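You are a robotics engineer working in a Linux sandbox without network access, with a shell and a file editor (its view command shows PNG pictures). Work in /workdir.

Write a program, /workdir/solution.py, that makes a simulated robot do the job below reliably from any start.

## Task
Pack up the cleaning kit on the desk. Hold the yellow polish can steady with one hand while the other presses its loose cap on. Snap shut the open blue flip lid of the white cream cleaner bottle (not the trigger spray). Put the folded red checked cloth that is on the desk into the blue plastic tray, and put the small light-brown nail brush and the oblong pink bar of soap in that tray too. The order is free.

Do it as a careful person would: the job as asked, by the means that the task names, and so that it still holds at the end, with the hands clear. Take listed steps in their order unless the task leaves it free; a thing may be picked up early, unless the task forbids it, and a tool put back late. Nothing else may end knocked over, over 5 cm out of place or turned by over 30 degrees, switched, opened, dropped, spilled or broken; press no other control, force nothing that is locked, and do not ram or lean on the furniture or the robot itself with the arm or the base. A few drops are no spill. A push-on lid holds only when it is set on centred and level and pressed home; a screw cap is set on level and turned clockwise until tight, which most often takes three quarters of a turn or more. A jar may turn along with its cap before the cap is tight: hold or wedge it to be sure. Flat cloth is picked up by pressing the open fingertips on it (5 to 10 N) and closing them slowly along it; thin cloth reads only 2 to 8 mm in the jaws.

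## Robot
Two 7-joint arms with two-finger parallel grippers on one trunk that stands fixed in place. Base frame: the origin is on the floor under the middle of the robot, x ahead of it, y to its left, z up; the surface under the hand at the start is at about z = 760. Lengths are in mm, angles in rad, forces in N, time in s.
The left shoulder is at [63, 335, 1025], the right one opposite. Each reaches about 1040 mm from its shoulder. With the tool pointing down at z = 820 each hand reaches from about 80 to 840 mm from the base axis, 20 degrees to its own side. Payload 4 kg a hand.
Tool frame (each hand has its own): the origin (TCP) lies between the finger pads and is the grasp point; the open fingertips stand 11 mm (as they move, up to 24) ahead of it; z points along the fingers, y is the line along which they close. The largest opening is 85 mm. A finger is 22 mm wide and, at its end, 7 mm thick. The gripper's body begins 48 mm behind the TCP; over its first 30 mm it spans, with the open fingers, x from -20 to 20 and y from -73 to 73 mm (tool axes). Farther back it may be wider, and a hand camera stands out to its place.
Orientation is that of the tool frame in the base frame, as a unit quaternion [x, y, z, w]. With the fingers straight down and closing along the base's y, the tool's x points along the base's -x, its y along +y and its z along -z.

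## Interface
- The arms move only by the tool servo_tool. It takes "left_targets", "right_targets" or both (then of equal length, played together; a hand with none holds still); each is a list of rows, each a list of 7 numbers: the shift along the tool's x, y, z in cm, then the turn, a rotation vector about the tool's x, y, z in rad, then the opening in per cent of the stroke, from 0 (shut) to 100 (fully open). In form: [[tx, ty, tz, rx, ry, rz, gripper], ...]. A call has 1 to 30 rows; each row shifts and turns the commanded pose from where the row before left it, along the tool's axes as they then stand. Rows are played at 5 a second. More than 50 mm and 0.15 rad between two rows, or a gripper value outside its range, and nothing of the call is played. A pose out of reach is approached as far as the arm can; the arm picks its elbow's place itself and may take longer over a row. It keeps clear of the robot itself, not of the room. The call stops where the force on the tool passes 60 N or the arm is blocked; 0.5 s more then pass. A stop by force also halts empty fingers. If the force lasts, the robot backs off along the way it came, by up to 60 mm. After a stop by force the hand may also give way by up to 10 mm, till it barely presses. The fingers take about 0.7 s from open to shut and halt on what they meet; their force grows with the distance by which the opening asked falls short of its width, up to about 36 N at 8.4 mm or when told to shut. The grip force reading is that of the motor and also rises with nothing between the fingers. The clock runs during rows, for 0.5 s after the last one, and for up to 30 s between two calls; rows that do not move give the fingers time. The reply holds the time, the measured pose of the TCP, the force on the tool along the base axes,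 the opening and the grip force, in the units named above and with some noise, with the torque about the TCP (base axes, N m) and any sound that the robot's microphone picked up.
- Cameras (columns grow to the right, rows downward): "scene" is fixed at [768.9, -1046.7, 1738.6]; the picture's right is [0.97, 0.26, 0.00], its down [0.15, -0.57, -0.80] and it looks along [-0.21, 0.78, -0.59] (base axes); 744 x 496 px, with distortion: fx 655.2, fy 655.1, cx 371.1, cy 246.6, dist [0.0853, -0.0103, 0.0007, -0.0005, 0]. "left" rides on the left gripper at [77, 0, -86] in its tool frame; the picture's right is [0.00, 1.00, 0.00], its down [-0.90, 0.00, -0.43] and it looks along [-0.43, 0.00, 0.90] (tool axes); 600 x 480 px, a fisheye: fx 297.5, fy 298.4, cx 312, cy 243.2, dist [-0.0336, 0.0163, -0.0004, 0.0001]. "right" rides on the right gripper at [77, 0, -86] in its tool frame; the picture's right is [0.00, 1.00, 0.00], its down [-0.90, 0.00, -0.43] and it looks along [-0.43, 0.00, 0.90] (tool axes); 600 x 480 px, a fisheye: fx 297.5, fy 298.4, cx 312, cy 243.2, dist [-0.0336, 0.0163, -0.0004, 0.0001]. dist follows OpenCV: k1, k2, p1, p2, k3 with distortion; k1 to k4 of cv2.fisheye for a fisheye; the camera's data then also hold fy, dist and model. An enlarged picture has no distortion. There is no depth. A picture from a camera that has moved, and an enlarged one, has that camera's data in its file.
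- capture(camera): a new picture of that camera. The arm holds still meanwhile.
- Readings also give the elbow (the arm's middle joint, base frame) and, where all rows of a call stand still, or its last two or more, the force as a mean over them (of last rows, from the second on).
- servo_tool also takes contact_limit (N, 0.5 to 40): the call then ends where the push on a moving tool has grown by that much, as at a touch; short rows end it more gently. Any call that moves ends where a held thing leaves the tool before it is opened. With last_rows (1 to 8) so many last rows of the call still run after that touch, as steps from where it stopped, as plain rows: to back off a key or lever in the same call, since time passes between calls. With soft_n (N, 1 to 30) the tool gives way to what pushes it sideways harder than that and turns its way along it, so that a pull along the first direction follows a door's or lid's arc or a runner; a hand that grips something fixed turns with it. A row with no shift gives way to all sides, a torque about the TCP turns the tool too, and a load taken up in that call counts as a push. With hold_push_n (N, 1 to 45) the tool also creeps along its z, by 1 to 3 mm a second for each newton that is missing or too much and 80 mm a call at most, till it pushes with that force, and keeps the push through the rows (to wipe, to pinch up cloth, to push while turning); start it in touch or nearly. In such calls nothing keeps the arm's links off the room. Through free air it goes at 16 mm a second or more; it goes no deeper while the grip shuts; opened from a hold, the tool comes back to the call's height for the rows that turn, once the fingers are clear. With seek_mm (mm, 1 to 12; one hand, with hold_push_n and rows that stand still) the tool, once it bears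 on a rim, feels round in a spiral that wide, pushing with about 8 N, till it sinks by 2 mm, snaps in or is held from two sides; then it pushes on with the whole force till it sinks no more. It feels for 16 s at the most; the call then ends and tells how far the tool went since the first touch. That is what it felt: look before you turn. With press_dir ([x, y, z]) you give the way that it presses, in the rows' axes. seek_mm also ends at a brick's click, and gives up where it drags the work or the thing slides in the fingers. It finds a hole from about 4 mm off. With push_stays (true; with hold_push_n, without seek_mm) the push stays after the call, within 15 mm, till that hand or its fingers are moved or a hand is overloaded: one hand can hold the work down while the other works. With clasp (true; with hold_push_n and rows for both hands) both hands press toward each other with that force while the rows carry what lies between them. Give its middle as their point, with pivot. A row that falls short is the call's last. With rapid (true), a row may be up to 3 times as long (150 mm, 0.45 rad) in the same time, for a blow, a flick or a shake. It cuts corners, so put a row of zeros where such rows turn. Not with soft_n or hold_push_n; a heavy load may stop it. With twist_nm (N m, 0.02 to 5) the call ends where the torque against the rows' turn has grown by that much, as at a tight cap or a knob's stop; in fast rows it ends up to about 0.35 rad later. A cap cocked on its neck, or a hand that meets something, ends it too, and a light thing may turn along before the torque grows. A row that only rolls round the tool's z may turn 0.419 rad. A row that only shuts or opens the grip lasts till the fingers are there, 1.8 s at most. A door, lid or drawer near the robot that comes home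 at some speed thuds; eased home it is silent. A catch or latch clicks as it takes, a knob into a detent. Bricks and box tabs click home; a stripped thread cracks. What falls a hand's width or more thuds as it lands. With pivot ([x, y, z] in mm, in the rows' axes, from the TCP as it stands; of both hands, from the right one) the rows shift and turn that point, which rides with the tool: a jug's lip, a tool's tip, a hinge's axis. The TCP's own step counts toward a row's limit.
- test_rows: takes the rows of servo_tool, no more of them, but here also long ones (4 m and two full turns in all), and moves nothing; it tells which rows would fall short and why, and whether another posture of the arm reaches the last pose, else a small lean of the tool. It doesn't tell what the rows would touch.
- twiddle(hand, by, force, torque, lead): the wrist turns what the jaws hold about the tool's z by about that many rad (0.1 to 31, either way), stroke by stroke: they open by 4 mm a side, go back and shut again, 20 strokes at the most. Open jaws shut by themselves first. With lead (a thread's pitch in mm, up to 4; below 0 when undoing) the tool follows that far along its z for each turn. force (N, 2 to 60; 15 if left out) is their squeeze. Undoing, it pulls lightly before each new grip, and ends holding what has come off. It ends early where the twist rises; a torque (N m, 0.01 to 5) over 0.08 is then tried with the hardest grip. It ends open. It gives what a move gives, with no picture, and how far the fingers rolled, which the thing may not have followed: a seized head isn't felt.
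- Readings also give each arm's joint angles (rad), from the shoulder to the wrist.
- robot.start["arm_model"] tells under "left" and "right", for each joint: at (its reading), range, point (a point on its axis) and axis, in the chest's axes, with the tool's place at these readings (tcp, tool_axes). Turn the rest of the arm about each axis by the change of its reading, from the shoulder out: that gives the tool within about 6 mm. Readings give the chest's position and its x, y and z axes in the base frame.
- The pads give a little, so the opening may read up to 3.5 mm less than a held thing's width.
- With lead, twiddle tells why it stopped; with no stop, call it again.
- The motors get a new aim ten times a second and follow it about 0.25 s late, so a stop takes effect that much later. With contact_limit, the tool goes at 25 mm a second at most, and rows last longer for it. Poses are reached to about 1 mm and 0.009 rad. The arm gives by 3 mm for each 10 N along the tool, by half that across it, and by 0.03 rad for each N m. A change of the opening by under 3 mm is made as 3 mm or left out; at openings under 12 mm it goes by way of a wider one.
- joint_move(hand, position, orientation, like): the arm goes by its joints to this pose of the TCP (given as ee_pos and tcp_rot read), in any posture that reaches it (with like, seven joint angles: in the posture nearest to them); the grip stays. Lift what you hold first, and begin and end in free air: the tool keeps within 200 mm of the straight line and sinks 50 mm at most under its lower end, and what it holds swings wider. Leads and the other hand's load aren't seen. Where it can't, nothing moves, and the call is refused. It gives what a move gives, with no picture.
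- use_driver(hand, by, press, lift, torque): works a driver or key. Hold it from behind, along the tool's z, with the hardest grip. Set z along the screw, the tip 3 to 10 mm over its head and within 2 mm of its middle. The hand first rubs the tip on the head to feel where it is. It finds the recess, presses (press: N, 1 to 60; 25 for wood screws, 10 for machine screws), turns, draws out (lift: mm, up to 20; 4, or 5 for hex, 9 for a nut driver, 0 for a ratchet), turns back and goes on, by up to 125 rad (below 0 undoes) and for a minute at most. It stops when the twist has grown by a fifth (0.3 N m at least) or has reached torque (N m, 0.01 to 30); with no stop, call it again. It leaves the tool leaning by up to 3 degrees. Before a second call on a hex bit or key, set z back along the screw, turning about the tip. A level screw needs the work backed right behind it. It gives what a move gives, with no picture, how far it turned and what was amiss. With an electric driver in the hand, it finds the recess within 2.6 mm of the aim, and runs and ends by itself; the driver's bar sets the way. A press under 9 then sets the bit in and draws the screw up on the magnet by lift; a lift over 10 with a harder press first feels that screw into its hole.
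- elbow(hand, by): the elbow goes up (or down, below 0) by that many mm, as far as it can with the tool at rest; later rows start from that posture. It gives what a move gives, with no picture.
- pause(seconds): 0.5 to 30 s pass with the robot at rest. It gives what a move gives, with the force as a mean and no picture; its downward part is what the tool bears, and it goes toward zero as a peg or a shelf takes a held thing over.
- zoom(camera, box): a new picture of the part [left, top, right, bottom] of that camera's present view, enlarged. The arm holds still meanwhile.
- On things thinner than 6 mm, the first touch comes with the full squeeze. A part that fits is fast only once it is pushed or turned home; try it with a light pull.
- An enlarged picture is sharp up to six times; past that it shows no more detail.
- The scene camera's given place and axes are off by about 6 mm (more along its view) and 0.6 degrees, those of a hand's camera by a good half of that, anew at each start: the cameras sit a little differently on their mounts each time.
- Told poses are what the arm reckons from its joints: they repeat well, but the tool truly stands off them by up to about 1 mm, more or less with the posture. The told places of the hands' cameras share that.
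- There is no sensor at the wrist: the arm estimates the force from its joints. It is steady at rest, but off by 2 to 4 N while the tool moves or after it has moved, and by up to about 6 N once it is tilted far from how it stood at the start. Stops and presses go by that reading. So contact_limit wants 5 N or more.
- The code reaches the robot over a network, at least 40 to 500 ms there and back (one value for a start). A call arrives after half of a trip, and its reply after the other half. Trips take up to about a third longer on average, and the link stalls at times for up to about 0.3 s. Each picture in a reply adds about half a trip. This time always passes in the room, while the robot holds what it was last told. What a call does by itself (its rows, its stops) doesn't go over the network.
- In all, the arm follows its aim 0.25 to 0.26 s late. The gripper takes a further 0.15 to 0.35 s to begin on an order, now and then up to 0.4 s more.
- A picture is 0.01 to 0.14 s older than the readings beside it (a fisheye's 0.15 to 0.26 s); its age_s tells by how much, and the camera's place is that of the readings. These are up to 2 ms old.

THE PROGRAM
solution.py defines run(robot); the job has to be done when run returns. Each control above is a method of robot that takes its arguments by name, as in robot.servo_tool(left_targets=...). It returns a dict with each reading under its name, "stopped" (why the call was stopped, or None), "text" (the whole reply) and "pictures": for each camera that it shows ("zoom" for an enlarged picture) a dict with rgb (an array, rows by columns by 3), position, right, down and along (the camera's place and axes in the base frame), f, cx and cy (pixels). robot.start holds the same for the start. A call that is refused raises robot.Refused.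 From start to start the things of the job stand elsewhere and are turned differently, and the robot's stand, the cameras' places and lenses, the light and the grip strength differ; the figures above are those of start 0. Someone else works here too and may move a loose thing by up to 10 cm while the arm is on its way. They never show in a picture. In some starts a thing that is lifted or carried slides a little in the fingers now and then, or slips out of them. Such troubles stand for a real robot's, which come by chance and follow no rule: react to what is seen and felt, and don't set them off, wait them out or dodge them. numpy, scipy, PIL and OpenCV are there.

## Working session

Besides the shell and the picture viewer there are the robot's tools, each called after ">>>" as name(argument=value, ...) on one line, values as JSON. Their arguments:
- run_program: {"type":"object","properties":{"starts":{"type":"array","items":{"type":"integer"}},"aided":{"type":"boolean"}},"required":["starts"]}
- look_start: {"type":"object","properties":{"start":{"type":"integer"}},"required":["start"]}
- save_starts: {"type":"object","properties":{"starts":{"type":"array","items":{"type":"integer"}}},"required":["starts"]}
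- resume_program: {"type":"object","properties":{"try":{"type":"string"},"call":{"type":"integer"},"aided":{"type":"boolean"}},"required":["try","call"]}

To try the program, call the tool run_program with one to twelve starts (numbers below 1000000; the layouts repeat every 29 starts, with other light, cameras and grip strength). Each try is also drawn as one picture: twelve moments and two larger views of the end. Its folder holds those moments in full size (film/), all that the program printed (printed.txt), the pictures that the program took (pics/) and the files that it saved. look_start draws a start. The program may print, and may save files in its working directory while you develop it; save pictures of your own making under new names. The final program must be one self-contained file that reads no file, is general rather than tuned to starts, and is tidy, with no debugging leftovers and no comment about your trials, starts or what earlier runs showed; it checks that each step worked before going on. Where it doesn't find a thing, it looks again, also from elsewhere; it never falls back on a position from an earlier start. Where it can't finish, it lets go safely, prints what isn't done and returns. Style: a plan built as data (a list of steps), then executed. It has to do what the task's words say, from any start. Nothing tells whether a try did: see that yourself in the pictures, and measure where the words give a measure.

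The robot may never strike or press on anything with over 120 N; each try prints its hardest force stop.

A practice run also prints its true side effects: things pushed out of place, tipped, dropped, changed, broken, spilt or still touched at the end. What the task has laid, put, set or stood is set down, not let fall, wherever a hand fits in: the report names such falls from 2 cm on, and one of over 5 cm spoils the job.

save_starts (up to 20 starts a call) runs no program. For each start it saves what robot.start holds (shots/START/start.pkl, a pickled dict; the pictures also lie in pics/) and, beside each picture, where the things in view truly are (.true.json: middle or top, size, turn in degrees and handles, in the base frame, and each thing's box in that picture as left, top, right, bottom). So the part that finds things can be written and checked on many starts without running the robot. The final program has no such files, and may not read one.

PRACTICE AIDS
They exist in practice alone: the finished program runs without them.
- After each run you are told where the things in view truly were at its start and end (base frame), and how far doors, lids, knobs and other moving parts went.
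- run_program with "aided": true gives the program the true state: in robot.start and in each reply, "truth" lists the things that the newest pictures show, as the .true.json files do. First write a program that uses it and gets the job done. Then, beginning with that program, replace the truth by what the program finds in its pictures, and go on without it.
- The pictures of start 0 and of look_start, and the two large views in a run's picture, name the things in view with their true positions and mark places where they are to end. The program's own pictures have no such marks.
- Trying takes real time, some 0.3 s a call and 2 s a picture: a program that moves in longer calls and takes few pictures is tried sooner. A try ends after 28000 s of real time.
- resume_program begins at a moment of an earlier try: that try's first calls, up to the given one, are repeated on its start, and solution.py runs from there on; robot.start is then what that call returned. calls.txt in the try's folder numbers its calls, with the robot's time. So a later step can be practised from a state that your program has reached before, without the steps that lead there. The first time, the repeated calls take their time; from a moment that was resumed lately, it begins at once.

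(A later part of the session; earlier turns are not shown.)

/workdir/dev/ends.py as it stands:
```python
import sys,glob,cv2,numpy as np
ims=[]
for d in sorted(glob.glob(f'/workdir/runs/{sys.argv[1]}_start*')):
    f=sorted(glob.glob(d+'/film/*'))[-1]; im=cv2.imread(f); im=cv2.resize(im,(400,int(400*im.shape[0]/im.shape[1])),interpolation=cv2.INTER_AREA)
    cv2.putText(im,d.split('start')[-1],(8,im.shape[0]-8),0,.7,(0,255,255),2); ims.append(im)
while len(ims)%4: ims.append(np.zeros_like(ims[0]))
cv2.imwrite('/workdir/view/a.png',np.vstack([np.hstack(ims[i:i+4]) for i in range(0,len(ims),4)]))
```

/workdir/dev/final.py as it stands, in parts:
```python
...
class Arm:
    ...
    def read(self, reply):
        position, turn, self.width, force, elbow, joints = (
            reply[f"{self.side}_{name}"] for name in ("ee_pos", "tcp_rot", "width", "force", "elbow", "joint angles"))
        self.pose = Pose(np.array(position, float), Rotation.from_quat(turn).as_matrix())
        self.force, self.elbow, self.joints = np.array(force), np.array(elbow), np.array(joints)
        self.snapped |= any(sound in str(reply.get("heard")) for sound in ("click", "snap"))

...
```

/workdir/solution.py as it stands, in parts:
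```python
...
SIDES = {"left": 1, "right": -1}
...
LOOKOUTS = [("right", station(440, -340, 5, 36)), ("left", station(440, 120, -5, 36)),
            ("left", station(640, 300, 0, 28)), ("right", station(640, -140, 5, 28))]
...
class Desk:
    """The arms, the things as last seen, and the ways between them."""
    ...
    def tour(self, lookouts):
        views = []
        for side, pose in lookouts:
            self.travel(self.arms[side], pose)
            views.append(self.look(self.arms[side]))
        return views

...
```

>>> run_program(starts=[820,821,822,823,824,825,826,827,828], aided=false)

```text
start 820: the program ran to its end; ended at 344 s after 158 calls; force stops 0; side effects: none; picture: runs/064_start820/film.png
truly, at the start (base frame, mm): furniture polish can middle [732.0, -226.0, 857.0], turned -81.0 degrees; cream cleaner flip lid middle [570.0, -280.0, 987.0], turned to 80.0 degrees (shut 0.0, open 150.0); checked cloth middle [468.0, 227.0, 765.0], its own corners [[565.0, 131.0, 761.0], [553.0, 131.0, 768.0], [568.0, 173.0, 766.0], [564.0, 148.0, 764.0]], 25% lying open; blue plastic tray middle [503.0, -97.0, 790.0], turned -7.0 degrees; nail brush middle [756.0, 148.0, 777.0], turned 93.0 degrees; bar of soap middle [782.0, 266.0, 775.0], turned 15.0 degrees; cream cleaner middle [570.0, -300.0, 863.0], turned 0.0 degrees
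truly, at the end (base frame, mm): furniture polish can middle [732.0, -227.0, 857.0], turned -82.0 degrees; cream cleaner flip lid middle [570.0, -300.0, 970.0], turned to 0.0 degrees (shut 0.0, open 150.0); checked cloth middle [508.0, -43.0, 782.0], its own corners [[612.0, -41.0, 769.0], [550.0, -88.0, 765.0], [577.0, -116.0, 783.0], [566.0, -126.0, 772.0]], 18% lying open; blue plastic tray middle [503.0, -97.0, 790.0], turned -7.0 degrees; nail brush middle [554.0, -168.0, 781.0], turned 127.0 degrees; bar of soap middle [475.0, -169.0, 779.0], turned -68.0 degrees; cream cleaner middle [570.0, -300.0, 863.0], turned 0.0 degrees; lid middle [732.0, -227.0, 950.0], turned 4.0 degrees; spray bottle trigger middle [894.0, 294.0, 985.0], turned to -0.0 degrees (shut 0.0, open 20.0); tumbler middle [770.0, -630.0, 806.0], turned 0.0 degrees
truly, parts that move: cream cleaner flip lid turns from 0 (shut) to 150 (open) degrees: 80 at the start, -0 to 80 on the way, 0 at the end; spray bottle trigger turns from 0 (shut) to 20 (open) degrees: -0 at the start, -0 to -0 on the way, -0 at the end
the brush is not quite where it was
All done.

start 821: the program ran to its end; ended at 320 s after 129 calls; force stops 0; side effects: none; picture: runs/064_start821/film.png
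truly, at the start (base frame, mm): furniture polish can middle [862.0, -50.0, 857.0], turned 83.0 degrees; cream cleaner flip lid middle [620.0, -330.0, 987.0], turned to 80.0 degrees (shut 0.0, open 150.0); checked cloth middle [518.0, 177.0, 765.0], its own corners [[615.0, 81.0, 761.0], [603.0, 81.0, 768.0], [618.0, 123.0, 766.0], [614.0, 98.0, 764.0]], 25% lying open; blue plastic tray middle [454.0, -78.0, 790.0], turned -90.0 degrees; nail brush middle [853.0, 234.0, 777.0], turned 49.0 degrees; bar of soap middle [692.0, 195.0, 775.0], turned -84.0 degrees; cream cleaner middle [620.0, -350.0, 863.0], turned 0.0 degrees
truly, at the end (base frame, mm): furniture polish can middle [862.0, -50.0, 857.0], turned 83.0 degrees; cream cleaner flip lid middle [620.0, -350.0, 970.0], turned to -0.0 degrees (shut 0.0, open 150.0); checked cloth middle [393.0, -72.0, 780.0], its own corners [[379.0, -141.0, 769.0], [366.0, -87.0, 765.0], [327.0, -111.0, 765.0], [326.0, -107.0, 772.0]], 16% lying open; blue plastic tray middle [454.0, -78.0, 790.0], turned -90.0 degrees; nail brush middle [520.0, -136.0, 781.0], turned -135.0 degrees; bar of soap middle [535.0, -56.0, 779.0], turned -16.0 degrees; cream cleaner middle [620.0, -350.0, 863.0], turned 0.0 degrees
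truly, parts that move: cream cleaner flip lid turns from 0 (shut) to 150 (open) degrees: 80 at the start, -0 to 80 on the way, -0 at the end; spray bottle trigger turns from 0 (shut) to 20 (open) degrees: -0 at the start, -0 to -0 on the way, -0 at the end
All done.

start 822: the program ran to its end; ended at 320 s after 143 calls; force stops 0; side effects: none; picture: runs/064_start822/film.png
truly, at the start (base frame, mm): furniture polish can middle [905.0, -141.0, 857.0], turned 130.0 degrees; cream cleaner flip lid middle [620.0, -330.0, 987.0], turned to 80.0 degrees (shut 0.0, open 150.0); checked cloth middle [518.0, 177.0, 765.0], its own corners [[615.0, 81.0, 761.0], [603.0, 81.0, 768.0], [618.0, 123.0, 766.0], [614.0, 98.0, 764.0]], 25% lying open; blue plastic tray middle [414.0, -204.0, 790.0], turned -178.0 degrees; nail brush middle [873.0, 264.0, 777.0], turned -96.0 degrees; bar of soap middle [720.0, 276.0, 775.0], turned -55.0 degrees; cream cleaner middle [620.0, -350.0, 863.0], turned 0.0 degrees
truly, at the end (base frame, mm): furniture polish can middle [906.0, -143.0, 857.0], turned 130.0 degrees; cream cleaner flip lid middle [620.0, -350.0, 970.0], turned to 0.0 degrees (shut 0.0, open 150.0); checked cloth middle [407.0, -151.0, 779.0], its own corners [[501.0, -140.0, 767.0], [457.0, -207.0, 767.0], [502.0, -180.0, 776.0], [494.0, -201.0, 765.0]], 16% lying open; blue plastic tray middle [414.0, -204.0, 790.0], turned -178.0 degrees; nail brush middle [476.0, -277.0, 781.0], turned 137.0 degrees; bar of soap middle [397.0, -284.0, 779.0], turned -88.0 degrees; cream cleaner middle [620.0, -350.0, 863.0], turned 0.0 degrees
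truly, parts that move: cream cleaner flip lid turns from 0 (shut) to 150 (open) degrees: 80 at the start, 0 to 80 on the way, 0 at the end; spray bottle trigger turns from 0 (shut) to 20 (open) degrees: -0 at the start, -0 to -0 on the way, -0 at the end; middle desk drawer slides from 0 (shut) to 380 (open) mm: 0 at the start, 0 to 0 on the way, 0 at the end
All done.

start 823: the program ran to its end; ended at 353 s after 160 calls; force stops 0; side effects: none; picture: runs/064_start823/film.png
truly, at the start (base frame, mm): furniture polish can middle [748.0, 25.0, 857.0], turned -160.0 degrees; cream cleaner flip lid middle [570.0, -280.0, 987.0], turned to 80.0 degrees (shut 0.0, open 150.0); checked cloth middle [468.0, 227.0, 765.0], its own corners [[565.0, 131.0, 761.0], [553.0, 131.0, 768.0], [568.0, 173.0, 766.0], [564.0, 148.0, 764.0]], 25% lying open; blue plastic tray middle [480.0, -96.0, 790.0], turned 72.0 degrees; nail brush middle [640.0, 302.0, 777.0], turned -178.0 degrees; bar of soap middle [825.0, 146.0, 775.0], turned 98.0 degrees
truly, at the end (base frame, mm): furniture polish can middle [748.0, 24.0, 857.0], turned -161.0 degrees; cream cleaner flip lid middle [570.0, -300.0, 970.0], turned to -0.0 degrees (shut 0.0, open 150.0); checked cloth middle [427.0, -78.0, 779.0], its own corners [[397.0, -177.0, 772.0], [378.0, -105.0, 765.0], [336.0, -125.0, 785.0], [340.0, -115.0, 766.0]], 18% lying open; blue plastic tray middle [480.0, -96.0, 790.0], turned 72.0 degrees; nail brush middle [524.0, -162.0, 782.0], turned 56.0 degrees; bar of soap middle [568.0, -72.0, 779.0], turned -139.0 degrees; cream cleaner middle [570.0, -300.0, 863.0], turned 0.0 degrees; spray bottle trigger middle [894.0, 294.0, 985.0], turned to -0.0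 degrees (shut 0.0, open 20.0); tumbler middle [770.0, -630.0, 806.0], turned 0.0 degrees
truly, parts that move: cream cleaner flip lid turns from 0 (shut) to 150 (open) degrees: 80 at the start, -0 to 80 on the way, -0 at the end; spray bottle trigger turns from 0 (shut) to 20 (open) degrees: -0 at the start, -0 to -0 on the way, -0 at the end
the left hand was stopped: stopped in row 8 (left hand): the held thing left the tool; the commanded pose is now the measured one
All done.

start 824: the program ran to its end; ended at 298 s after 142 calls; force stops 0; side effects: none; picture: runs/064_start824/film.png
truly, at the start (base frame, mm): furniture polish can middle [710.0, 241.0, 857.0], turned 176.0 degrees; cream cleaner flip lid middle [570.0, -230.0, 987.0], turned to 80.0 degrees (shut 0.0, open 150.0); checked cloth middle [468.0, 277.0, 765.0], its own corners [[565.0, 181.0, 761.0], [553.0, 181.0, 768.0], [568.0, 223.0, 766.0], [564.0, 198.0, 764.0]], 25% lying open; blue plastic tray middle [431.0, -13.0, 790.0], turned -63.0 degrees; nail brush middle [804.0, 339.0, 777.0], turned -65.0 degrees; bar of soap middle [736.0, 140.0, 775.0], turned -6.0 degrees; cream cleaner middle [570.0, -250.0, 863.0], turned 0.0 degrees
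truly, at the end (base frame, mm): furniture polish can middle [710.0, 241.0, 857.0], turned 176.0 degrees; cream cleaner flip lid middle [570.0, -250.0, 970.0], turned to -0.0 degrees (shut 0.0, open 150.0); checked cloth middle [470.0, 10.0, 781.0], its own corners [[520.0, -79.0, 773.0], [469.0, -48.0, 765.0], [443.0, -75.0, 767.0], [452.0, -80.0, 765.0]], 18% lying open; blue plastic tray middle [431.0, -13.0, 790.0], turned -63.0 degrees; nail brush middle [334.0, 7.0, 781.0], turned 161.0 degrees; bar of soap middle [375.0, -75.0, 779.0], turned -2.0 degrees; lid middle [710.0, 241.0, 950.0], turned 61.0 degrees; cream cleaner middle [570.0, -250.0, 863.0], turned 0.0 degrees; spray bottle trigger middle [894.0, 344.0, 985.0], turned to -0.0 degrees (shut 0.0, open 20.0); tumbler middle [770.0, -580.0, 806.0], turned 0.0 degrees; coaster middle [610.0, -690.0, 763.0], turned 0.0 degrees
truly, parts that move: cream cleaner flip lid turns from 0 (shut) to 150 (open) degrees: 80 at the start, -0 to 80 on the way, -0 at the end; spray bottle trigger turns from 0 (shut) to 20 (open) degrees: -0 at the start, -0 to -0 on the way, -0 at the end; left desk drawer slides from 0 (shut) to 380 (open) mm: 0 at the start, 0 to 0 on the way, 0 at the end
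All done.

start 825: the program ran to its end; ended at 342 s after 137 calls; force stops 0; side effects: none; picture: runs/064_start825/film.png
truly, at the start (base frame, mm): furniture polish can middle [737.0, 276.0, 857.0], turned -100.0 degrees; cream cleaner flip lid middle [620.0, -230.0, 987.0], turned to 80.0 degrees (shut 0.0, open 150.0); checked cloth middle [518.0, 277.0, 765.0], its own corners [[615.0, 181.0, 761.0], [603.0, 181.0, 768.0], [618.0, 223.0, 766.0], [614.0, 198.0, 764.0]], 25% lying open; blue plastic tray middle [417.0, 7.0, 790.0], turned -2.0 degrees; nail brush middle [849.0, -9.0, 777.0], turned -166.0 degrees; bar of soap middle [891.0, 214.0, 775.0], turned 22.0 degrees; cream cleaner middle [620.0, -250.0, 863.0], turned 0.0 degrees
truly, at the end (base frame, mm): furniture polish can middle [737.0, 276.0, 857.0], turned -99.0 degrees; cream cleaner flip lid middle [620.0, -250.0, 970.0], turned to -0.0 degrees (shut 0.0, open 150.0); checked cloth middle [417.0, 57.0, 778.0], its own corners [[522.0, 51.0, 768.0], [466.0, 5.0, 765.0], [512.0, 27.0, 780.0], [509.0, 5.0, 769.0]], 18% lying open; blue plastic tray middle [417.0, 7.0, 790.0], turned -2.0 degrees; nail brush middle [363.0, -8.0, 789.0], turned -35.0 degrees; bar of soap middle [432.0, -72.0, 779.0], turned -138.0 degrees; lid middle [737.0, 276.0, 950.0], turned -44.0 degrees; cream cleaner middle [620.0, -250.0, 863.0], turned 0.0 degrees; coaster middle [660.0, -690.0, 763.0], turned 0.0 degrees
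truly, parts that move: cream cleaner flip lid turns from 0 (shut) to 150 (open) degrees: 80 at the start, -0 to 80 on the way, -0 at the end; spray bottle trigger turns from 0 (shut) to 20 (open) degrees: -0 at the start, -0 to -0 on the way, -0 at the end
All done.

start 826: the program ran to its end; ended at 285 s after 131 calls; force stops 0; side effects: none; picture: runs/064_start826/film.png
truly, at the start (base frame, mm): furniture polish can middle [885.0, -116.0, 857.0], turned -36.0 degrees; cream cleaner flip lid middle [620.0, -280.0, 987.0], turned to 80.0 degrees (shut 0.0, open 150.0); checked cloth middle [518.0, 227.0, 765.0], its own corners [[615.0, 131.0, 761.0], [603.0, 131.0, 768.0], [618.0, 173.0, 766.0], [614.0, 148.0, 764.0]], 25% lying open; blue plastic tray middle [422.0, -68.0, 790.0], turned -2.0 degrees; nail brush middle [621.0, 58.0, 777.0], turned 56.0 degrees; bar of soap middle [820.0, 337.0, 775.0], turned 115.0 degrees; cream cleaner middle [620.0, -300.0, 863.0], turned 0.0 degrees
truly, at the end (base frame, mm): furniture polish can middle [885.0, -117.0, 857.0], turned -37.0 degrees; cream cleaner flip lid middle [620.0, -300.0, 970.0], turned to 0.0 degrees (shut 0.0, open 150.0); checked cloth middle [419.0, -28.0, 781.0], its own corners [[489.0, -62.0, 765.0], [485.0, -57.0, 767.0], [476.0, -90.0, 771.0], [478.0, -96.0, 767.0]], 16% lying open; blue plastic tray middle [422.0, -68.0, 790.0], turned -2.0 degrees; nail brush middle [369.0, -131.0, 781.0], turned -3.0 degrees; bar of soap middle [469.0, -152.0, 779.0], turned 147.0 degrees; cream cleaner middle [620.0, -300.0, 863.0], turned 0.0 degrees
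truly, parts that move: cream cleaner flip lid turns from 0 (shut) to 150 (open) degrees: 80 at the start, 0 to 80 on the way, 0 at the end; spray bottle trigger turns from 0 (shut) to 20 (open) degrees: -0 at the start, -0 to -0 on the way, -0 at the end; middle desk drawer slides from 0 (shut) to 380 (open) mm: 0 at the start, 0 to 0 on the way, 0 at the end; left desk drawer slides from 0 (shut) to 380 (open) mm: 0 at the start, 0 to 0 on the way, 0 at the end
All done.

start 827: the program ran to its end; ended at 306 s after 142 calls; force stops 0; side effects: none; picture: runs/064_start827/film.png
truly, at the start (base frame, mm): furniture polish can middle [893.0, -129.0, 857.0], turned -15.0 degrees; cream cleaner flip lid middle [620.0, -280.0, 987.0], turned to 80.0 degrees (shut 0.0, open 150.0); checked cloth middle [518.0, 227.0, 765.0], its own corners [[615.0, 131.0, 761.0], [603.0, 131.0, 768.0], [618.0, 173.0, 766.0], [614.0, 148.0, 764.0]], 25% lying open; blue plastic tray middle [531.0, -75.0, 790.0], turned 179.0 degrees; nail brush middle [760.0, 112.0, 777.0], turned -72.0 degrees; bar of soap middle [774.0, 274.0, 775.0], turned 57.0 degrees; cream cleaner middle [620.0, -300.0, 863.0], turned 0.0 degrees
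truly, at the end (base frame, mm): furniture polish can middle [894.0, -131.0, 857.0], turned -15.0 degrees; cream cleaner flip lid middle [620.0, -300.0, 970.0], turned to 0.0 degrees (shut 0.0, open 150.0); checked cloth middle [530.0, -29.0, 780.0], its own corners [[600.0, -54.0, 765.0], [595.0, -55.0, 766.0], [600.0, -91.0, 774.0], [605.0, -88.0, 766.0]], 17% lying open; blue plastic tray middle [531.0, -75.0, 790.0], turned 179.0 degrees; nail brush middle [480.0, -152.0, 781.0], turned -31.0 degrees; bar of soap middle [562.0, -156.0, 779.0], turned -60.0 degrees; cream cleaner middle [620.0, -300.0, 863.0], turned 0.0 degrees
truly, parts that move: cream cleaner flip lid turns from 0 (shut) to 150 (open) degrees: 80 at the start, 0 to 80 on the way, 0 at the end; spray bottle trigger turns from 0 (shut) to 20 (open) degrees: -0 at the start, -0 to -0 on the way, -0 at the end
All done.

start 828: the program ran to its end; ended at 286 s after 129 calls; force stops 0; side effects: none; picture: runs/064_start828/film.png
truly, at the start (base frame, mm): furniture polish can middle [847.0, -73.0, 857.0], turned -43.0 degrees; cream cleaner flip lid middle [570.0, -280.0, 987.0], turned to 80.0 degrees (shut 0.0, open 150.0); checked cloth middle [468.0, 227.0, 765.0], its own corners [[565.0, 131.0, 761.0], [553.0, 131.0, 768.0], [568.0, 173.0, 766.0], [564.0, 148.0, 764.0]], 25% lying open; blue plastic tray middle [503.0, -94.0, 790.0], turned -79.0 degrees; nail brush middle [661.0, 162.0, 777.0], turned -171.0 degrees; bar of soap middle [687.0, 292.0, 775.0], turned 58.0 degrees; cream cleaner middle [570.0, -300.0, 863.0], turned 0.0 degrees
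truly, at the end (base frame, mm): furniture polish can middle [847.0, -73.0, 857.0], turned -43.0 degrees; cream cleaner flip lid middle [570.0, -300.0, 970.0], turned to -0.0 degrees (shut 0.0, open 150.0); checked cloth middle [443.0, -100.0, 782.0], its own corners [[489.0, -198.0, 772.0], [432.0, -158.0, 765.0], [395.0, -169.0, 765.0], [387.0, -165.0, 768.0]], 16% lying open; blue plastic tray middle [503.0, -94.0, 790.0], turned -79.0 degrees; nail brush middle [563.0, -127.0, 781.0], turned 131.0 degrees; bar of soap middle [565.0, -48.0, 779.0], turned -19.0 degrees; cream cleaner middle [570.0, -300.0, 863.0], turned 0.0 degrees; spray bottle trigger middle [894.0, 294.0, 985.0], turned to -0.0 degrees (shut 0.0, open 20.0); tumbler middle [770.0, -630.0, 806.0], turned 0.0 degrees
truly, parts that move: cream cleaner flip lid turns from 0 (shut) to 150 (open) degrees: 80 at the start, -0 to 80 on the way, -0 at the end; spray bottle trigger turns from 0 (shut) to 20 (open) degrees: -0 at the start, -0 to -0 on the way, -0 at the end
All done.
```

```bash
cd /workdir; cmp solution.py final_v5.py; python3 dev/ends.py 064
```

```text
(no output)
```

View /workdir/view/a.png

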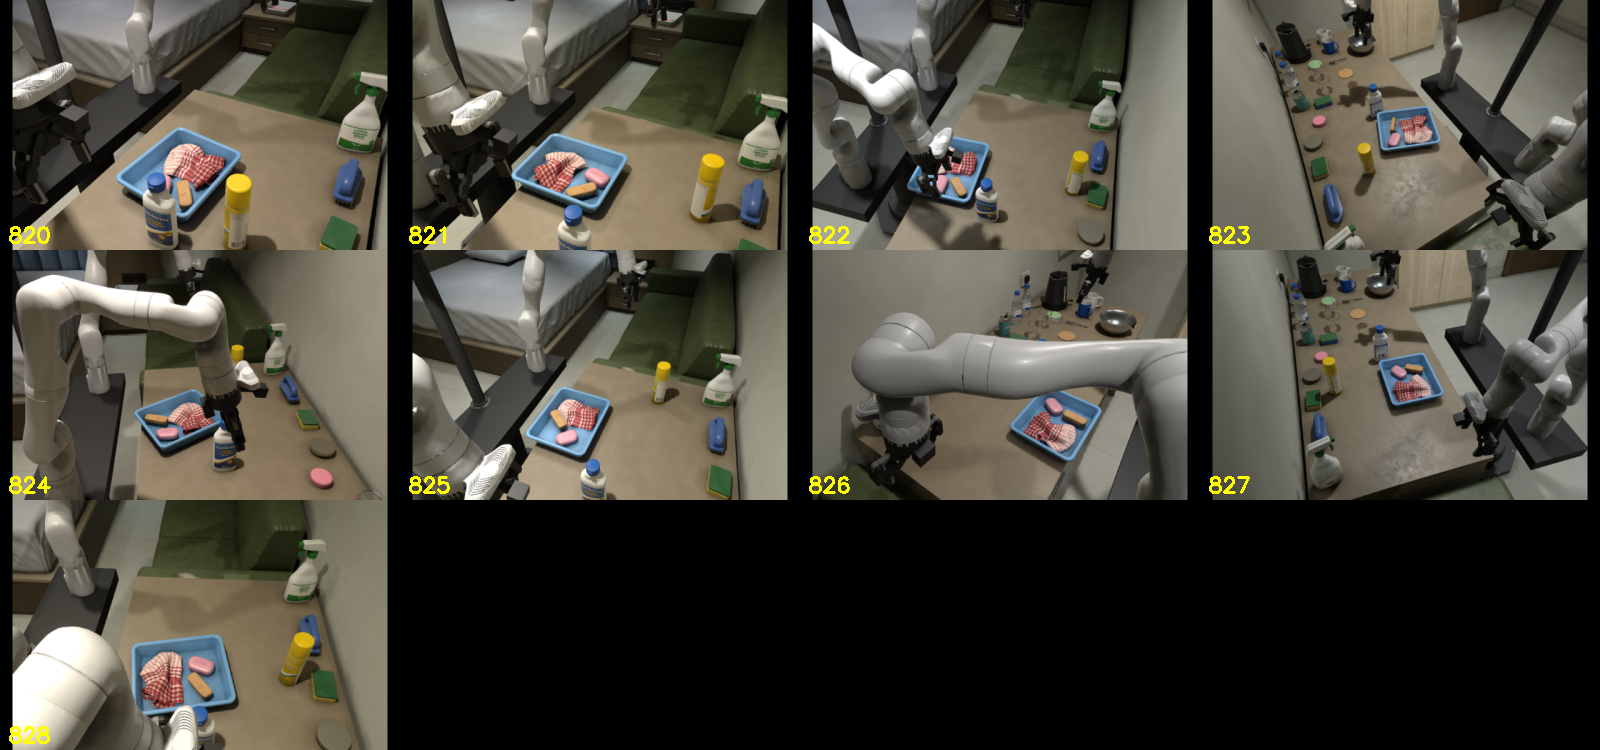

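```bash
cd /workdir && cmp solution.py final_v5.py
```

```text
(no output)
```

>>> run_program(starts=[829,830,831,832,833,834,835,836,837,838], aided=false)

```text
start 829: the program ran to its end; ended at 307 s after 136 calls; force stops 0; side effects: none; picture: runs/065_start829/film.png
truly, at the start (base frame, mm): furniture polish can middle [809.0, 121.0, 857.0], turned -70.0 degrees; cream cleaner flip lid middle [570.0, -280.0, 987.0], turned to 80.0 degrees (shut 0.0, open 150.0); checked cloth middle [468.0, 227.0, 765.0], its own corners [[565.0, 131.0, 761.0], [553.0, 131.0, 768.0], [568.0, 173.0, 766.0], [564.0, 148.0, 764.0]], 25% lying open; blue plastic tray middle [444.0, -91.0, 790.0], turned -74.0 degrees; nail brush middle [653.0, 210.0, 777.0], turned -124.0 degrees; bar of soap middle [813.0, 298.0, 775.0], turned 0.0 degrees; cream cleaner middle [570.0, -300.0, 863.0], turned 0.0 degrees
truly, at the end (base frame, mm): furniture polish can middle [809.0, 123.0, 857.0], turned -69.0 degrees; cream cleaner flip lid middle [570.0, -300.0, 970.0], turned to -0.0 degrees (shut 0.0, open 150.0); checked cloth middle [494.0, -73.0, 779.0], its own corners [[535.0, -170.0, 774.0], [481.0, -136.0, 765.0], [454.0, -158.0, 767.0], [462.0, -163.0, 765.0]], 17% lying open; blue plastic tray middle [444.0, -91.0, 790.0], turned -74.0 degrees; nail brush middle [353.0, -55.0, 781.0], turned 151.0 degrees; bar of soap middle [374.0, -128.0, 779.0], turned 16.0 degrees; cream cleaner middle [570.0, -300.0, 863.0], turned 0.0 degrees; spray bottle trigger middle [894.0, 294.0, 985.0], turned to -0.0 degrees (shut 0.0, open 20.0); tumbler middle [770.0, -630.0, 806.0], turned 0.0 degrees
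truly, parts that move: cream cleaner flip lid turns from 0 (shut) to 150 (open) degrees: 80 at the start, -0 to 80 on the way, -0 at the end; spray bottle trigger turns from 0 (shut) to 20 (open) degrees: -0 at the start, -0 to -0 on the way, -0 at the end; left desk drawer slides from 0 (shut) to 380 (open) mm: 0 at the start, 0 to 0 on the way, 0 at the end
the soap is not quite where it was
All done.

start 830: the program ran to its end; ended at 281 s after 129 calls; force stops 0; side effects: none; picture: runs/065_start830/film.png
truly, at the start (base frame, mm): furniture polish can middle [770.0, -62.0, 857.0], turned -66.0 degrees; cream cleaner flip lid middle [620.0, -330.0, 987.0], turned to 80.0 degrees (shut 0.0, open 150.0); checked cloth middle [518.0, 177.0, 765.0], its own corners [[615.0, 81.0, 761.0], [603.0, 81.0, 768.0], [618.0, 123.0, 766.0], [614.0, 98.0, 764.0]], 25% lying open; blue plastic tray middle [525.0, -128.0, 790.0], turned 67.0 degrees; nail brush middle [890.0, 84.0, 777.0], turned -7.0 degrees; bar of soap middle [661.0, 151.0, 775.0], turned 101.0 degrees; cream cleaner middle [620.0, -350.0, 863.0], turned 0.0 degrees
truly, at the end (base frame, mm): furniture polish can middle [770.0, -63.0, 857.0], turned -66.0 degrees; cream cleaner flip lid middle [620.0, -350.0, 970.0], turned to -0.0 degrees (shut 0.0, open 150.0); checked cloth middle [476.0, -102.0, 782.0], its own corners [[437.0, -201.0, 771.0], [437.0, -129.0, 765.0], [395.0, -105.0, 775.0], [402.0, -92.0, 766.0]], 17% lying open; blue plastic tray middle [525.0, -128.0, 790.0], turned 67.0 degrees; nail brush middle [571.0, -205.0, 781.0], turned -84.0 degrees; bar of soap middle [604.0, -110.0, 779.0], turned 67.0 degrees; cream cleaner middle [620.0, -350.0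, 863.0], turned 0.0 degrees
truly, parts that move: cream cleaner flip lid turns from 0 (shut) to 150 (open) degrees: 80 at the start, -0 to 80 on the way, -0 at the end; spray bottle trigger turns from 0 (shut) to 20 (open) degrees: -0 at the start, -0 to -0 on the way, -0 at the end
All done.

start 831: the program ran to its end; ended at 300 s after 135 calls; force stops 0; side effects: none; picture: runs/065_start831/film.png
truly, at the start (base frame, mm): furniture polish can middle [845.0, 128.0, 857.0], turned 99.0 degrees; cream cleaner flip lid middle [620.0, -280.0, 987.0], turned to 80.0 degrees (shut 0.0, open 150.0); checked cloth middle [518.0, 227.0, 765.0], its own corners [[615.0, 131.0, 761.0], [603.0, 131.0, 768.0], [618.0, 173.0, 766.0], [614.0, 148.0, 764.0]], 25% lying open; blue plastic tray middle [469.0, -95.0, 790.0], turned 104.0 degrees; nail brush middle [869.0, -39.0, 777.0], turned -40.0 degrees; bar of soap middle [691.0, 283.0, 775.0], turned 29.0 degrees; cream cleaner middle [620.0, -300.0, 863.0], turned 0.0 degrees
truly, at the end (base frame, mm): furniture polish can middle [845.0, 128.0, 857.0], turned 99.0 degrees; cream cleaner flip lid middle [620.0, -300.0, 970.0], turned to -0.0 degrees (shut 0.0, open 150.0); checked cloth middle [501.0, -85.0, 780.0], its own corners [[490.0, -150.0, 765.0], [489.0, -151.0, 767.0], [453.0, -158.0, 768.0], [459.0, -165.0, 765.0]], 17% lying open; blue plastic tray middle [469.0, -95.0, 790.0], turned 104.0 degrees; nail brush middle [377.0, -57.0, 782.0], turned 162.0 degrees; bar of soap middle [393.0, -132.0, 779.0], turned 14.0 degrees; cream cleaner middle [620.0, -300.0, 863.0], turned 0.0 degrees
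truly, parts that move: cream cleaner flip lid turns from 0 (shut) to 150 (open) degrees: 80 at the start, -0 to 80 on the way, -0 at the end; spray bottle trigger turns from 0 (shut) to 20 (open) degrees: -0 at the start, -0 to -0 on the way, -0 at the end; left desk drawer slides from 0 (shut) to 380 (open) mm: 0 at the start, 0 to 0 on the way, 0 at the end
All done.

start 832: the program ran to its end; ended at 321 s after 149 calls; force stops 0; side effects: none; picture: runs/065_start832/film.png
truly, at the start (base frame, mm): furniture polish can middle [689.0, -108.0, 857.0], turned 90.0 degrees; cream cleaner flip lid middle [620.0, -280.0, 987.0], turned to 80.0 degrees (shut 0.0, open 150.0); checked cloth middle [518.0, 227.0, 765.0], its own corners [[615.0, 131.0, 761.0], [603.0, 131.0, 768.0], [618.0, 173.0, 766.0], [614.0, 148.0, 764.0]], 25% lying open; blue plastic tray middle [419.0, -110.0, 790.0], turned -180.0 degrees; nail brush middle [820.0, 330.0, 777.0], turned -77.0 degrees; bar of soap middle [705.0, 284.0, 775.0], turned -157.0 degrees; cream cleaner middle [620.0, -300.0, 863.0], turned 0.0 degrees
truly, at the end (base frame, mm): furniture polish can middle [690.0, -108.0, 857.0], turned 91.0 degrees; cream cleaner flip lid middle [620.0, -300.0, 970.0], turned to -0.0 degrees (shut 0.0, open 150.0); checked cloth middle [417.0, -60.0, 781.0], its own corners [[521.0, -65.0, 770.0], [473.0, -106.0, 766.0], [485.0, -125.0, 778.0], [491.0, -119.0, 765.0]], 17% lying open; blue plastic tray middle [419.0, -112.0, 790.0], turned -180.0 degrees; nail brush middle [364.0, -182.0, 781.0], turned -104.0 degrees; bar of soap middle [439.0, -198.0, 779.0], turned 91.0 degrees; cream cleaner middle [620.0, -300.0, 863.0], turned 0.0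 degrees; lid middle [690.0, -108.0, 950.0], turned -41.0 degrees
truly, parts that move: cream cleaner flip lid turns from 0 (shut) to 150 (open) degrees: 80 at the start, -0 to 80 on the way, -0 at the end; spray bottle trigger turns from 0 (shut) to 20 (open) degrees: -0 at the start, -0 to -0 on the way, -0 at the end
the brush is not quite where it was
All done.

start 833: the program ran to its end; ended at 329 s after 142 calls; force stops 0; side effects: none; picture: runs/065_start833/film.png
truly, at the start (base frame, mm): furniture polish can middle [938.0, 210.0, 857.0], turned -104.0 degrees; cream cleaner flip lid middle [670.0, -280.0, 987.0], turned to 80.0 degrees (shut 0.0, open 150.0); checked cloth middle [568.0, 227.0, 765.0], its own corners [[665.0, 131.0, 761.0], [653.0, 131.0, 768.0], [668.0, 173.0, 766.0], [664.0, 148.0, 764.0]], 25% lying open; blue plastic tray middle [571.0, -60.0, 790.0], turned 80.0 degrees; nail brush middle [891.0, 111.0, 777.0], turned 112.0 degrees; bar of soap middle [831.0, 337.0, 775.0], turned -42.0 degrees; cream cleaner middle [670.0, -300.0, 863.0], turned 0.0 degrees
truly, at the end (base frame, mm): furniture polish can middle [938.0, 210.0, 857.0], turned -104.0 degrees; cream cleaner flip lid middle [670.0, -300.0, 970.0], turned to -0.0 degrees (shut 0.0, open 150.0); checked cloth middle [521.0, -49.0, 780.0], its own corners [[506.0, -147.0, 768.0], [474.0, -91.0, 765.0], [464.0, -129.0, 791.0], [447.0, -123.0, 779.0]], 15% lying open; blue plastic tray middle [571.0, -60.0, 790.0], turned 80.0 degrees; nail brush middle [615.0, -118.0, 781.0], turned 80.0 degrees; bar of soap middle [655.0, -41.0, 779.0], turned -55.0 degrees; cream cleaner middle [670.0, -300.0, 863.0], turned 0.0 degrees
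truly, parts that move: cream cleaner flip lid turns from 0 (shut) to 150 (open) degrees: 80 at the start, -0 to 80 on the way, -0 at the end; spray bottle trigger turns from 0 (shut) to 20 (open) degrees: -0 at the start, -0 to -0 on the way, -0 at the end
the bottle is not quite where it was
All done.

start 834: the program ran to its end; ended at 305 s after 137 calls; force stops 0; side effects: none; picture: runs/065_start834/film.png
truly, at the start (base frame, mm): furniture polish can middle [804.0, 39.0, 857.0], turned 119.0 degrees; cream cleaner flip lid middle [620.0, -280.0, 987.0], turned to 80.0 degrees (shut 0.0, open 150.0); checked cloth middle [518.0, 227.0, 765.0], its own corners [[615.0, 131.0, 761.0], [603.0, 131.0, 768.0], [618.0, 173.0, 766.0], [614.0, 148.0, 764.0]], 25% lying open; blue plastic tray middle [473.0, -94.0, 790.0], turned 86.0 degrees; nail brush middle [823.0, 189.0, 777.0], turned 157.0 degrees; bar of soap middle [693.0, 291.0, 775.0], turned 57.0 degrees
truly, at the end (base frame, mm): furniture polish can middle [804.0, 38.0, 857.0], turned 118.0 degrees; cream cleaner flip lid middle [620.0, -300.0, 970.0], turned to -0.0 degrees (shut 0.0, open 150.0); checked cloth middle [408.0, -88.0, 782.0], its own corners [[368.0, -143.0, 766.0], [361.0, -111.0, 765.0], [340.0, -140.0, 782.0], [343.0, -139.0, 767.0]], 15% lying open; blue plastic tray middle [473.0, -94.0, 790.0], turned 86.0 degrees; nail brush middle [556.0, -38.0, 781.0], turned -139.0 degrees; bar of soap middle [550.0, -119.0, 779.0], turned -4.0 degrees; cream cleaner middle [620.0, -300.0, 863.0], turned 0.0 degrees
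truly, parts that move: cream cleaner flip lid turns from 0 (shut) to 150 (open) degrees: 80 at the start, -0 to 80 on the way, -0 at the end; spray bottle trigger turns from 0 (shut) to 20 (open) degrees: -0 at the start, -0 to -0 on the way, -0 at the end
the brush is not quite where it was
All done.

start 835: the program ran to its end; ended at 332 s after 131 calls; force stops 0; side effects: none; picture: runs/065_start835/film.png
truly, at the start (base frame, mm): furniture polish can middle [866.0, 14.0, 857.0], turned -108.0 degrees; cream cleaner flip lid middle [620.0, -280.0, 987.0], turned to 80.0 degrees (shut 0.0, open 150.0); checked cloth middle [518.0, 227.0, 765.0], its own corners [[615.0, 131.0, 761.0], [603.0, 131.0, 768.0], [618.0, 173.0, 766.0], [614.0, 148.0, 764.0]], 25% lying open; blue plastic tray middle [568.0, -73.0, 790.0], turned 4.0 degrees; nail brush middle [644.0, 343.0, 777.0], turned 96.0 degrees; bar of soap middle [804.0, 358.0, 775.0], turned 137.0 degrees; cream cleaner middle [620.0, -300.0, 863.0], turned 0.0 degrees
truly, at the end (base frame, mm): furniture polish can middle [867.0, 15.0, 857.0], turned -108.0 degrees; cream cleaner flip lid middle [620.0, -300.0, 970.0], turned to -0.0 degrees (shut 0.0, open 150.0); checked cloth middle [561.0, -17.0, 781.0], its own corners [[658.0, 0.0, 769.0], [614.0, -57.0, 765.0], [659.0, -38.0, 778.0], [653.0, -57.0, 765.0]], 15% lying open; blue plastic tray middle [568.0, -73.0, 790.0], turned 4.0 degrees; nail brush middle [525.0, -152.0, 781.0], turned 154.0 degrees; bar of soap middle [611.0, -136.0, 779.0], turned 140.0 degrees; cream cleaner middle [620.0, -300.0, 863.0], turned 0.0 degrees
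truly, parts that move: cream cleaner flip lid turns from 0 (shut) to 150 (open) degrees: 80 at the start, -0 to 80 on the way, -0 at the end; spray bottle trigger turns from 0 (shut) to 20 (open) degrees: -0 at the start, -0 to -0 on the way, -0 at the end
All done.

start 836: the program ran to its end; ended at 361 s after 142 calls; force stops 0; side effects: none; picture: runs/065_start836/film.png
truly, at the start (base frame, mm): furniture polish can middle [908.0, 36.0, 857.0], turned -80.0 degrees; cream cleaner flip lid middle [670.0, -280.0, 987.0], turned to 80.0 degrees (shut 0.0, open 150.0); checked cloth middle [568.0, 227.0, 765.0], its own corners [[665.0, 131.0, 761.0], [653.0, 131.0, 768.0], [668.0, 173.0, 766.0], [664.0, 148.0, 764.0]], 25% lying open; blue plastic tray middle [610.0, -85.0, 790.0], turned -2.0 degrees; nail brush middle [857.0, 318.0, 777.0], turned -34.0 degrees; bar of soap middle [826.0, 219.0, 775.0], turned -1.0 degrees; cream cleaner middle [670.0, -300.0, 863.0], turned 0.0 degrees
truly, at the end (base frame, mm): furniture polish can middle [910.0, 32.0, 857.0], turned -82.0 degrees; cream cleaner flip lid middle [670.0, -300.0, 970.0], turned to -0.0 degrees (shut 0.0, open 150.0); checked cloth middle [609.0, -35.0, 779.0], its own corners [[677.0, -82.0, 765.0], [675.0, -85.0, 768.0], [680.0, -105.0, 783.0], [676.0, -118.0, 770.0]], 19% lying open; blue plastic tray middle [610.0, -85.0, 790.0], turned -2.0 degrees; nail brush middle [556.0, -161.0, 781.0], turned -32.0 degrees; bar of soap middle [648.0, -162.0, 779.0], turned -62.0 degrees; cream cleaner middle [670.0, -300.0, 863.0], turned 0.0 degrees
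truly, parts that move: cream cleaner flip lid turns from 0 (shut) to 150 (open) degrees: 80 at the start, -0 to 80 on the way, -0 at the end; spray bottle trigger turns from 0 (shut) to 20 (open) degrees: -0 at the start, -0 to -0 on the way, -0 at the end
All done.

start 837: the program ran to its end; ended at 302 s after 133 calls; force stops 0; side effects: none; picture: runs/065_start837/film.png
truly, at the start (base frame, mm): furniture polish can middle [768.0, 21.0, 857.0], turned 26.0 degrees; cream cleaner flip lid middle [570.0, -280.0, 987.0], turned to 80.0 degrees (shut 0.0, open 150.0); checked cloth middle [468.0, 227.0, 765.0], its own corners [[565.0, 131.0, 761.0], [553.0, 131.0, 768.0], [568.0, 173.0, 766.0], [564.0, 148.0, 764.0]], 25% lying open; blue plastic tray middle [491.0, -64.0, 790.0], turned 97.0 degrees; nail brush middle [794.0, 175.0, 777.0], turned -166.0 degrees; bar of soap middle [611.0, 282.0, 775.0], turned -99.0 degrees; cream cleaner middle [570.0, -300.0, 863.0], turned 0.0 degrees
truly, at the end (base frame, mm): furniture polish can middle [767.0, 21.0, 857.0], turned 26.0 degrees; cream cleaner flip lid middle [570.0, -300.0, 970.0], turned to -0.0 degrees (shut 0.0, open 150.0); checked cloth middle [439.0, -63.0, 779.0], its own corners [[448.0, -167.0, 768.0], [393.0, -128.0, 765.0], [381.0, -142.0, 778.0], [377.0, -138.0, 768.0]], 19% lying open; blue plastic tray middle [491.0, -64.0, 790.0], turned 97.0 degrees; nail brush middle [542.0, -107.0, 782.0], turned 82.0 degrees; bar of soap middle [566.0, -25.0, 779.0], turned 157.0 degrees; cream cleaner middle [570.0, -300.0, 863.0], turned 0.0 degrees; spray bottle trigger middle [894.0, 294.0, 985.0], turned to -0.0 degrees (shut 0.0, open 20.0); tumbler middle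 [770.0, -630.0, 806.0], turned 0.0 degrees
truly, parts that move: cream cleaner flip lid turns from 0 (shut) to 150 (open) degrees: 80 at the start, -0 to 80 on the way, -0 at the end; spray bottle trigger turns from 0 (shut) to 20 (open) degrees: -0 at the start, -0 to -0 on the way, -0 at the end
All done.

start 838: the program ran to its end; ended at 415 s after 160 calls; force stops 0; side effects: none; picture: runs/065_start838/film.png
truly, at the start (base frame, mm): furniture polish can middle [929.0, -95.0, 857.0], turned 93.0 degrees; cream cleaner flip lid middle [670.0, -230.0, 987.0], turned to 80.0 degrees (shut 0.0, open 150.0); checked cloth middle [568.0, 277.0, 765.0], its own corners [[665.0, 181.0, 761.0], [653.0, 181.0, 768.0], [668.0, 223.0, 766.0], [664.0, 198.0, 764.0]], 25% lying open; blue plastic tray middle [600.0, -55.0, 790.0], turned 89.0 degrees; nail brush middle [781.0, 121.0, 777.0], turned -179.0 degrees; bar of soap middle [797.0, 281.0, 775.0], turned -25.0 degrees; cream cleaner middle [670.0, -250.0, 863.0], turned 0.0 degrees
truly, at the end (base frame, mm): furniture polish can middle [929.0, -96.0, 857.0], turned 95.0 degrees; cream cleaner flip lid middle [670.0, -250.0, 970.0], turned to -0.0 degrees (shut 0.0, open 150.0); checked cloth middle [543.0, -57.0, 778.0], its own corners [[532.0, -158.0, 771.0], [492.0, -100.0, 768.0], [506.0, -149.0, 777.0], [484.0, -146.0, 769.0]], 16% lying open; blue plastic tray middle [600.0, -55.0, 790.0], turned 89.0 degrees; nail brush middle [662.0, -115.0, 781.0], turned 134.0 degrees; bar of soap middle [676.0, -32.0, 779.0], turned -31.0 degrees; cream cleaner middle [670.0, -250.0, 863.0], turned 0.0 degrees
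truly, parts that move: cream cleaner flip lid turns from 0 (shut) to 150 (open) degrees: 80 at the start, -0 to 80 on the way, -0 at the end; spray bottle trigger turns from 0 (shut) to 20 (open) degrees: -0 at the start, -0 to -0 on the way, -0 at the end
All done.
```

```bash
cd /workdir; python3 dev/ends.py 065; tail -1 runs/064_start826/calls.txt
```

```text
131 285.4 s joint_move
```

View /workdir/view/a.png

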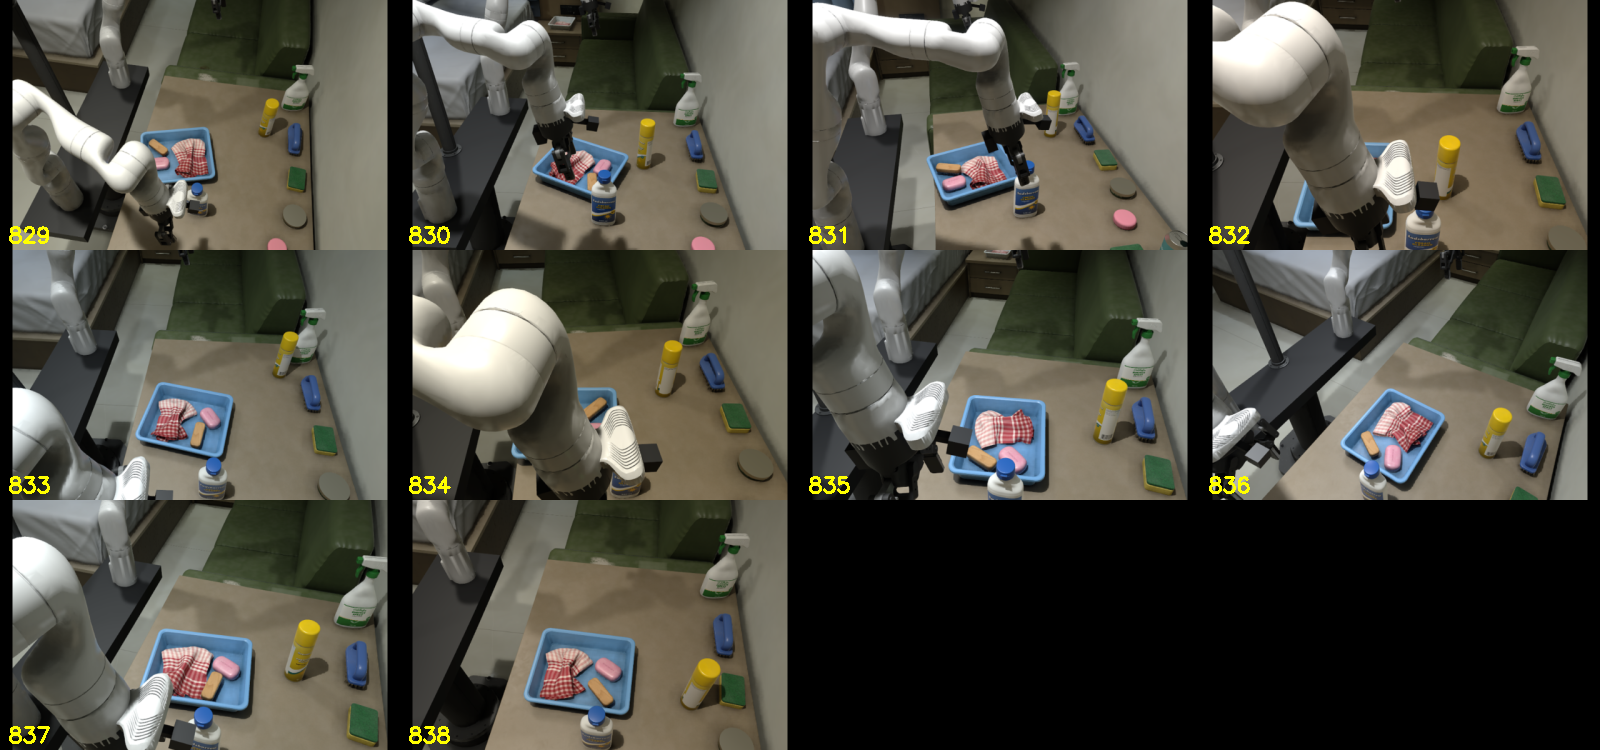

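```bash
cd /workdir && cat >> solution.py <<'EOF'


def run(robot):
    desk = Desk(robot)
    desk.tour([LOOKOUTS[1], LOOKOUTS[3]])
    for side in SIDES:
        for t in robot.capture(camera=side).get("truth", []):
            if t["name"] == "lid":
                print({k: t.get(k) for k in ("name", "centre", "tilt", "foot_top_z")})
EOF
```

```text
(no output)
```

>>> resume_program(try="064_start826", call=131, aided=true)

```text
start 826: the program ran to its end; ended at 296 s after 7 calls; force stops 0; side effects: none; picture: runs/066_start826/film.png
truly, at the start (base frame, mm): furniture polish can middle [885.0, -116.0, 857.0], turned -36.0 degrees; cream cleaner flip lid middle [620.0, -280.0, 987.0], turned to 80.0 degrees (shut 0.0, open 150.0); checked cloth middle [518.0, 227.0, 765.0], its own corners [[615.0, 131.0, 761.0], [603.0, 131.0, 768.0], [618.0, 173.0, 766.0], [614.0, 148.0, 764.0]], 25% lying open; blue plastic tray middle [422.0, -68.0, 790.0], turned -2.0 degrees; nail brush middle [621.0, 58.0, 777.0], turned 56.0 degrees; bar of soap middle [820.0, 337.0, 775.0], turned 115.0 degrees; cream cleaner middle [620.0, -300.0, 863.0], turned 0.0 degrees
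truly, at the end (base frame, mm): furniture polish can middle [885.0, -117.0, 857.0], turned -37.0 degrees; cream cleaner flip lid middle [620.0, -300.0, 970.0], turned to 0.0 degrees (shut 0.0, open 150.0); checked cloth middle [419.0, -28.0, 781.0], its own corners [[489.0, -62.0, 765.0], [485.0, -57.0, 767.0], [476.0, -90.0, 771.0], [478.0, -96.0, 767.0]], 16% lying open; blue plastic tray middle [422.0, -68.0, 790.0], turned -2.0 degrees; nail brush middle [369.0, -131.0, 781.0], turned -3.0 degrees; bar of soap middle [469.0, -152.0, 779.0], turned 147.0 degrees; lid middle [885.0, -117.0, 950.0], turned -45.0 degrees; cream cleaner middle [620.0, -300.0, 863.0], turned 0.0 degrees
truly, parts that move: cream cleaner flip lid turns from 0 (shut) to 150 (open) degrees: 80 at the start, 0 to 80 on the way, 0 at the end; spray bottle trigger turns from 0 (shut) to 20 (open) degrees: -0 at the start, -0 to -0 on the way, -0 at the end; middle desk drawer slides from 0 (shut) to 380 (open) mm: 0 at the start, 0 to 0 on the way, 0 at the end; left desk drawer slides from 0 (shut) to 380 (open) mm: 0 at the start, 0 to 0 on the way, 0 at the end
{'name': 'lid', 'centre': [885.0, -117.0, 950.0], 'tilt': 0, 'foot_top_z': [924.0, 976.0]}
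{'name': 'lid', 'centre': [885.0, -117.0, 950.0], 'tilt': 0, 'foot_top_z': [924.0, 976.0]}
```

```bash
cd /workdir && cp final_v5.py solution.py && cmp solution.py final_v5.py && cmp solution.py dev/final.py && python3 -c "import ast;ast.parse(open('solution.py').read())" && tail -16 solution.py && grep -c "DEV\|truth" solution.py; grep -l "left the tool" runs/06[245]_start8*/printed.txt; grep -L "All done" runs/06[245]_start8*/printed.txt
```

```text
        step.do(desk)


def run(robot):
    desk = Desk(robot)
    for step in PLAN * ROUNDS:
        for _ in range(TRIES):
            trouble = None if step.done(desk) else attempt(desk, carry_out, step)
            if trouble:
                desk.unsure.update(() if isinstance(trouble, Moved) else step.needs)
                for arm in sorted(desk.arms.values(), key=lambda each: each.held == "can"):
                    attempt(desk, let_go, arm)
    for arm in desk.arms.values():
        attempt(desk, Desk.park, arm)
    undone = [step.what for step in PLAN if not step.done(desk)]
    print("Not done: " + "; ".join(undone) if undone else "All done.")
0
runs/062_start811/printed.txt
runs/062_start812/printed.txt
runs/064_start823/printed.txt
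```

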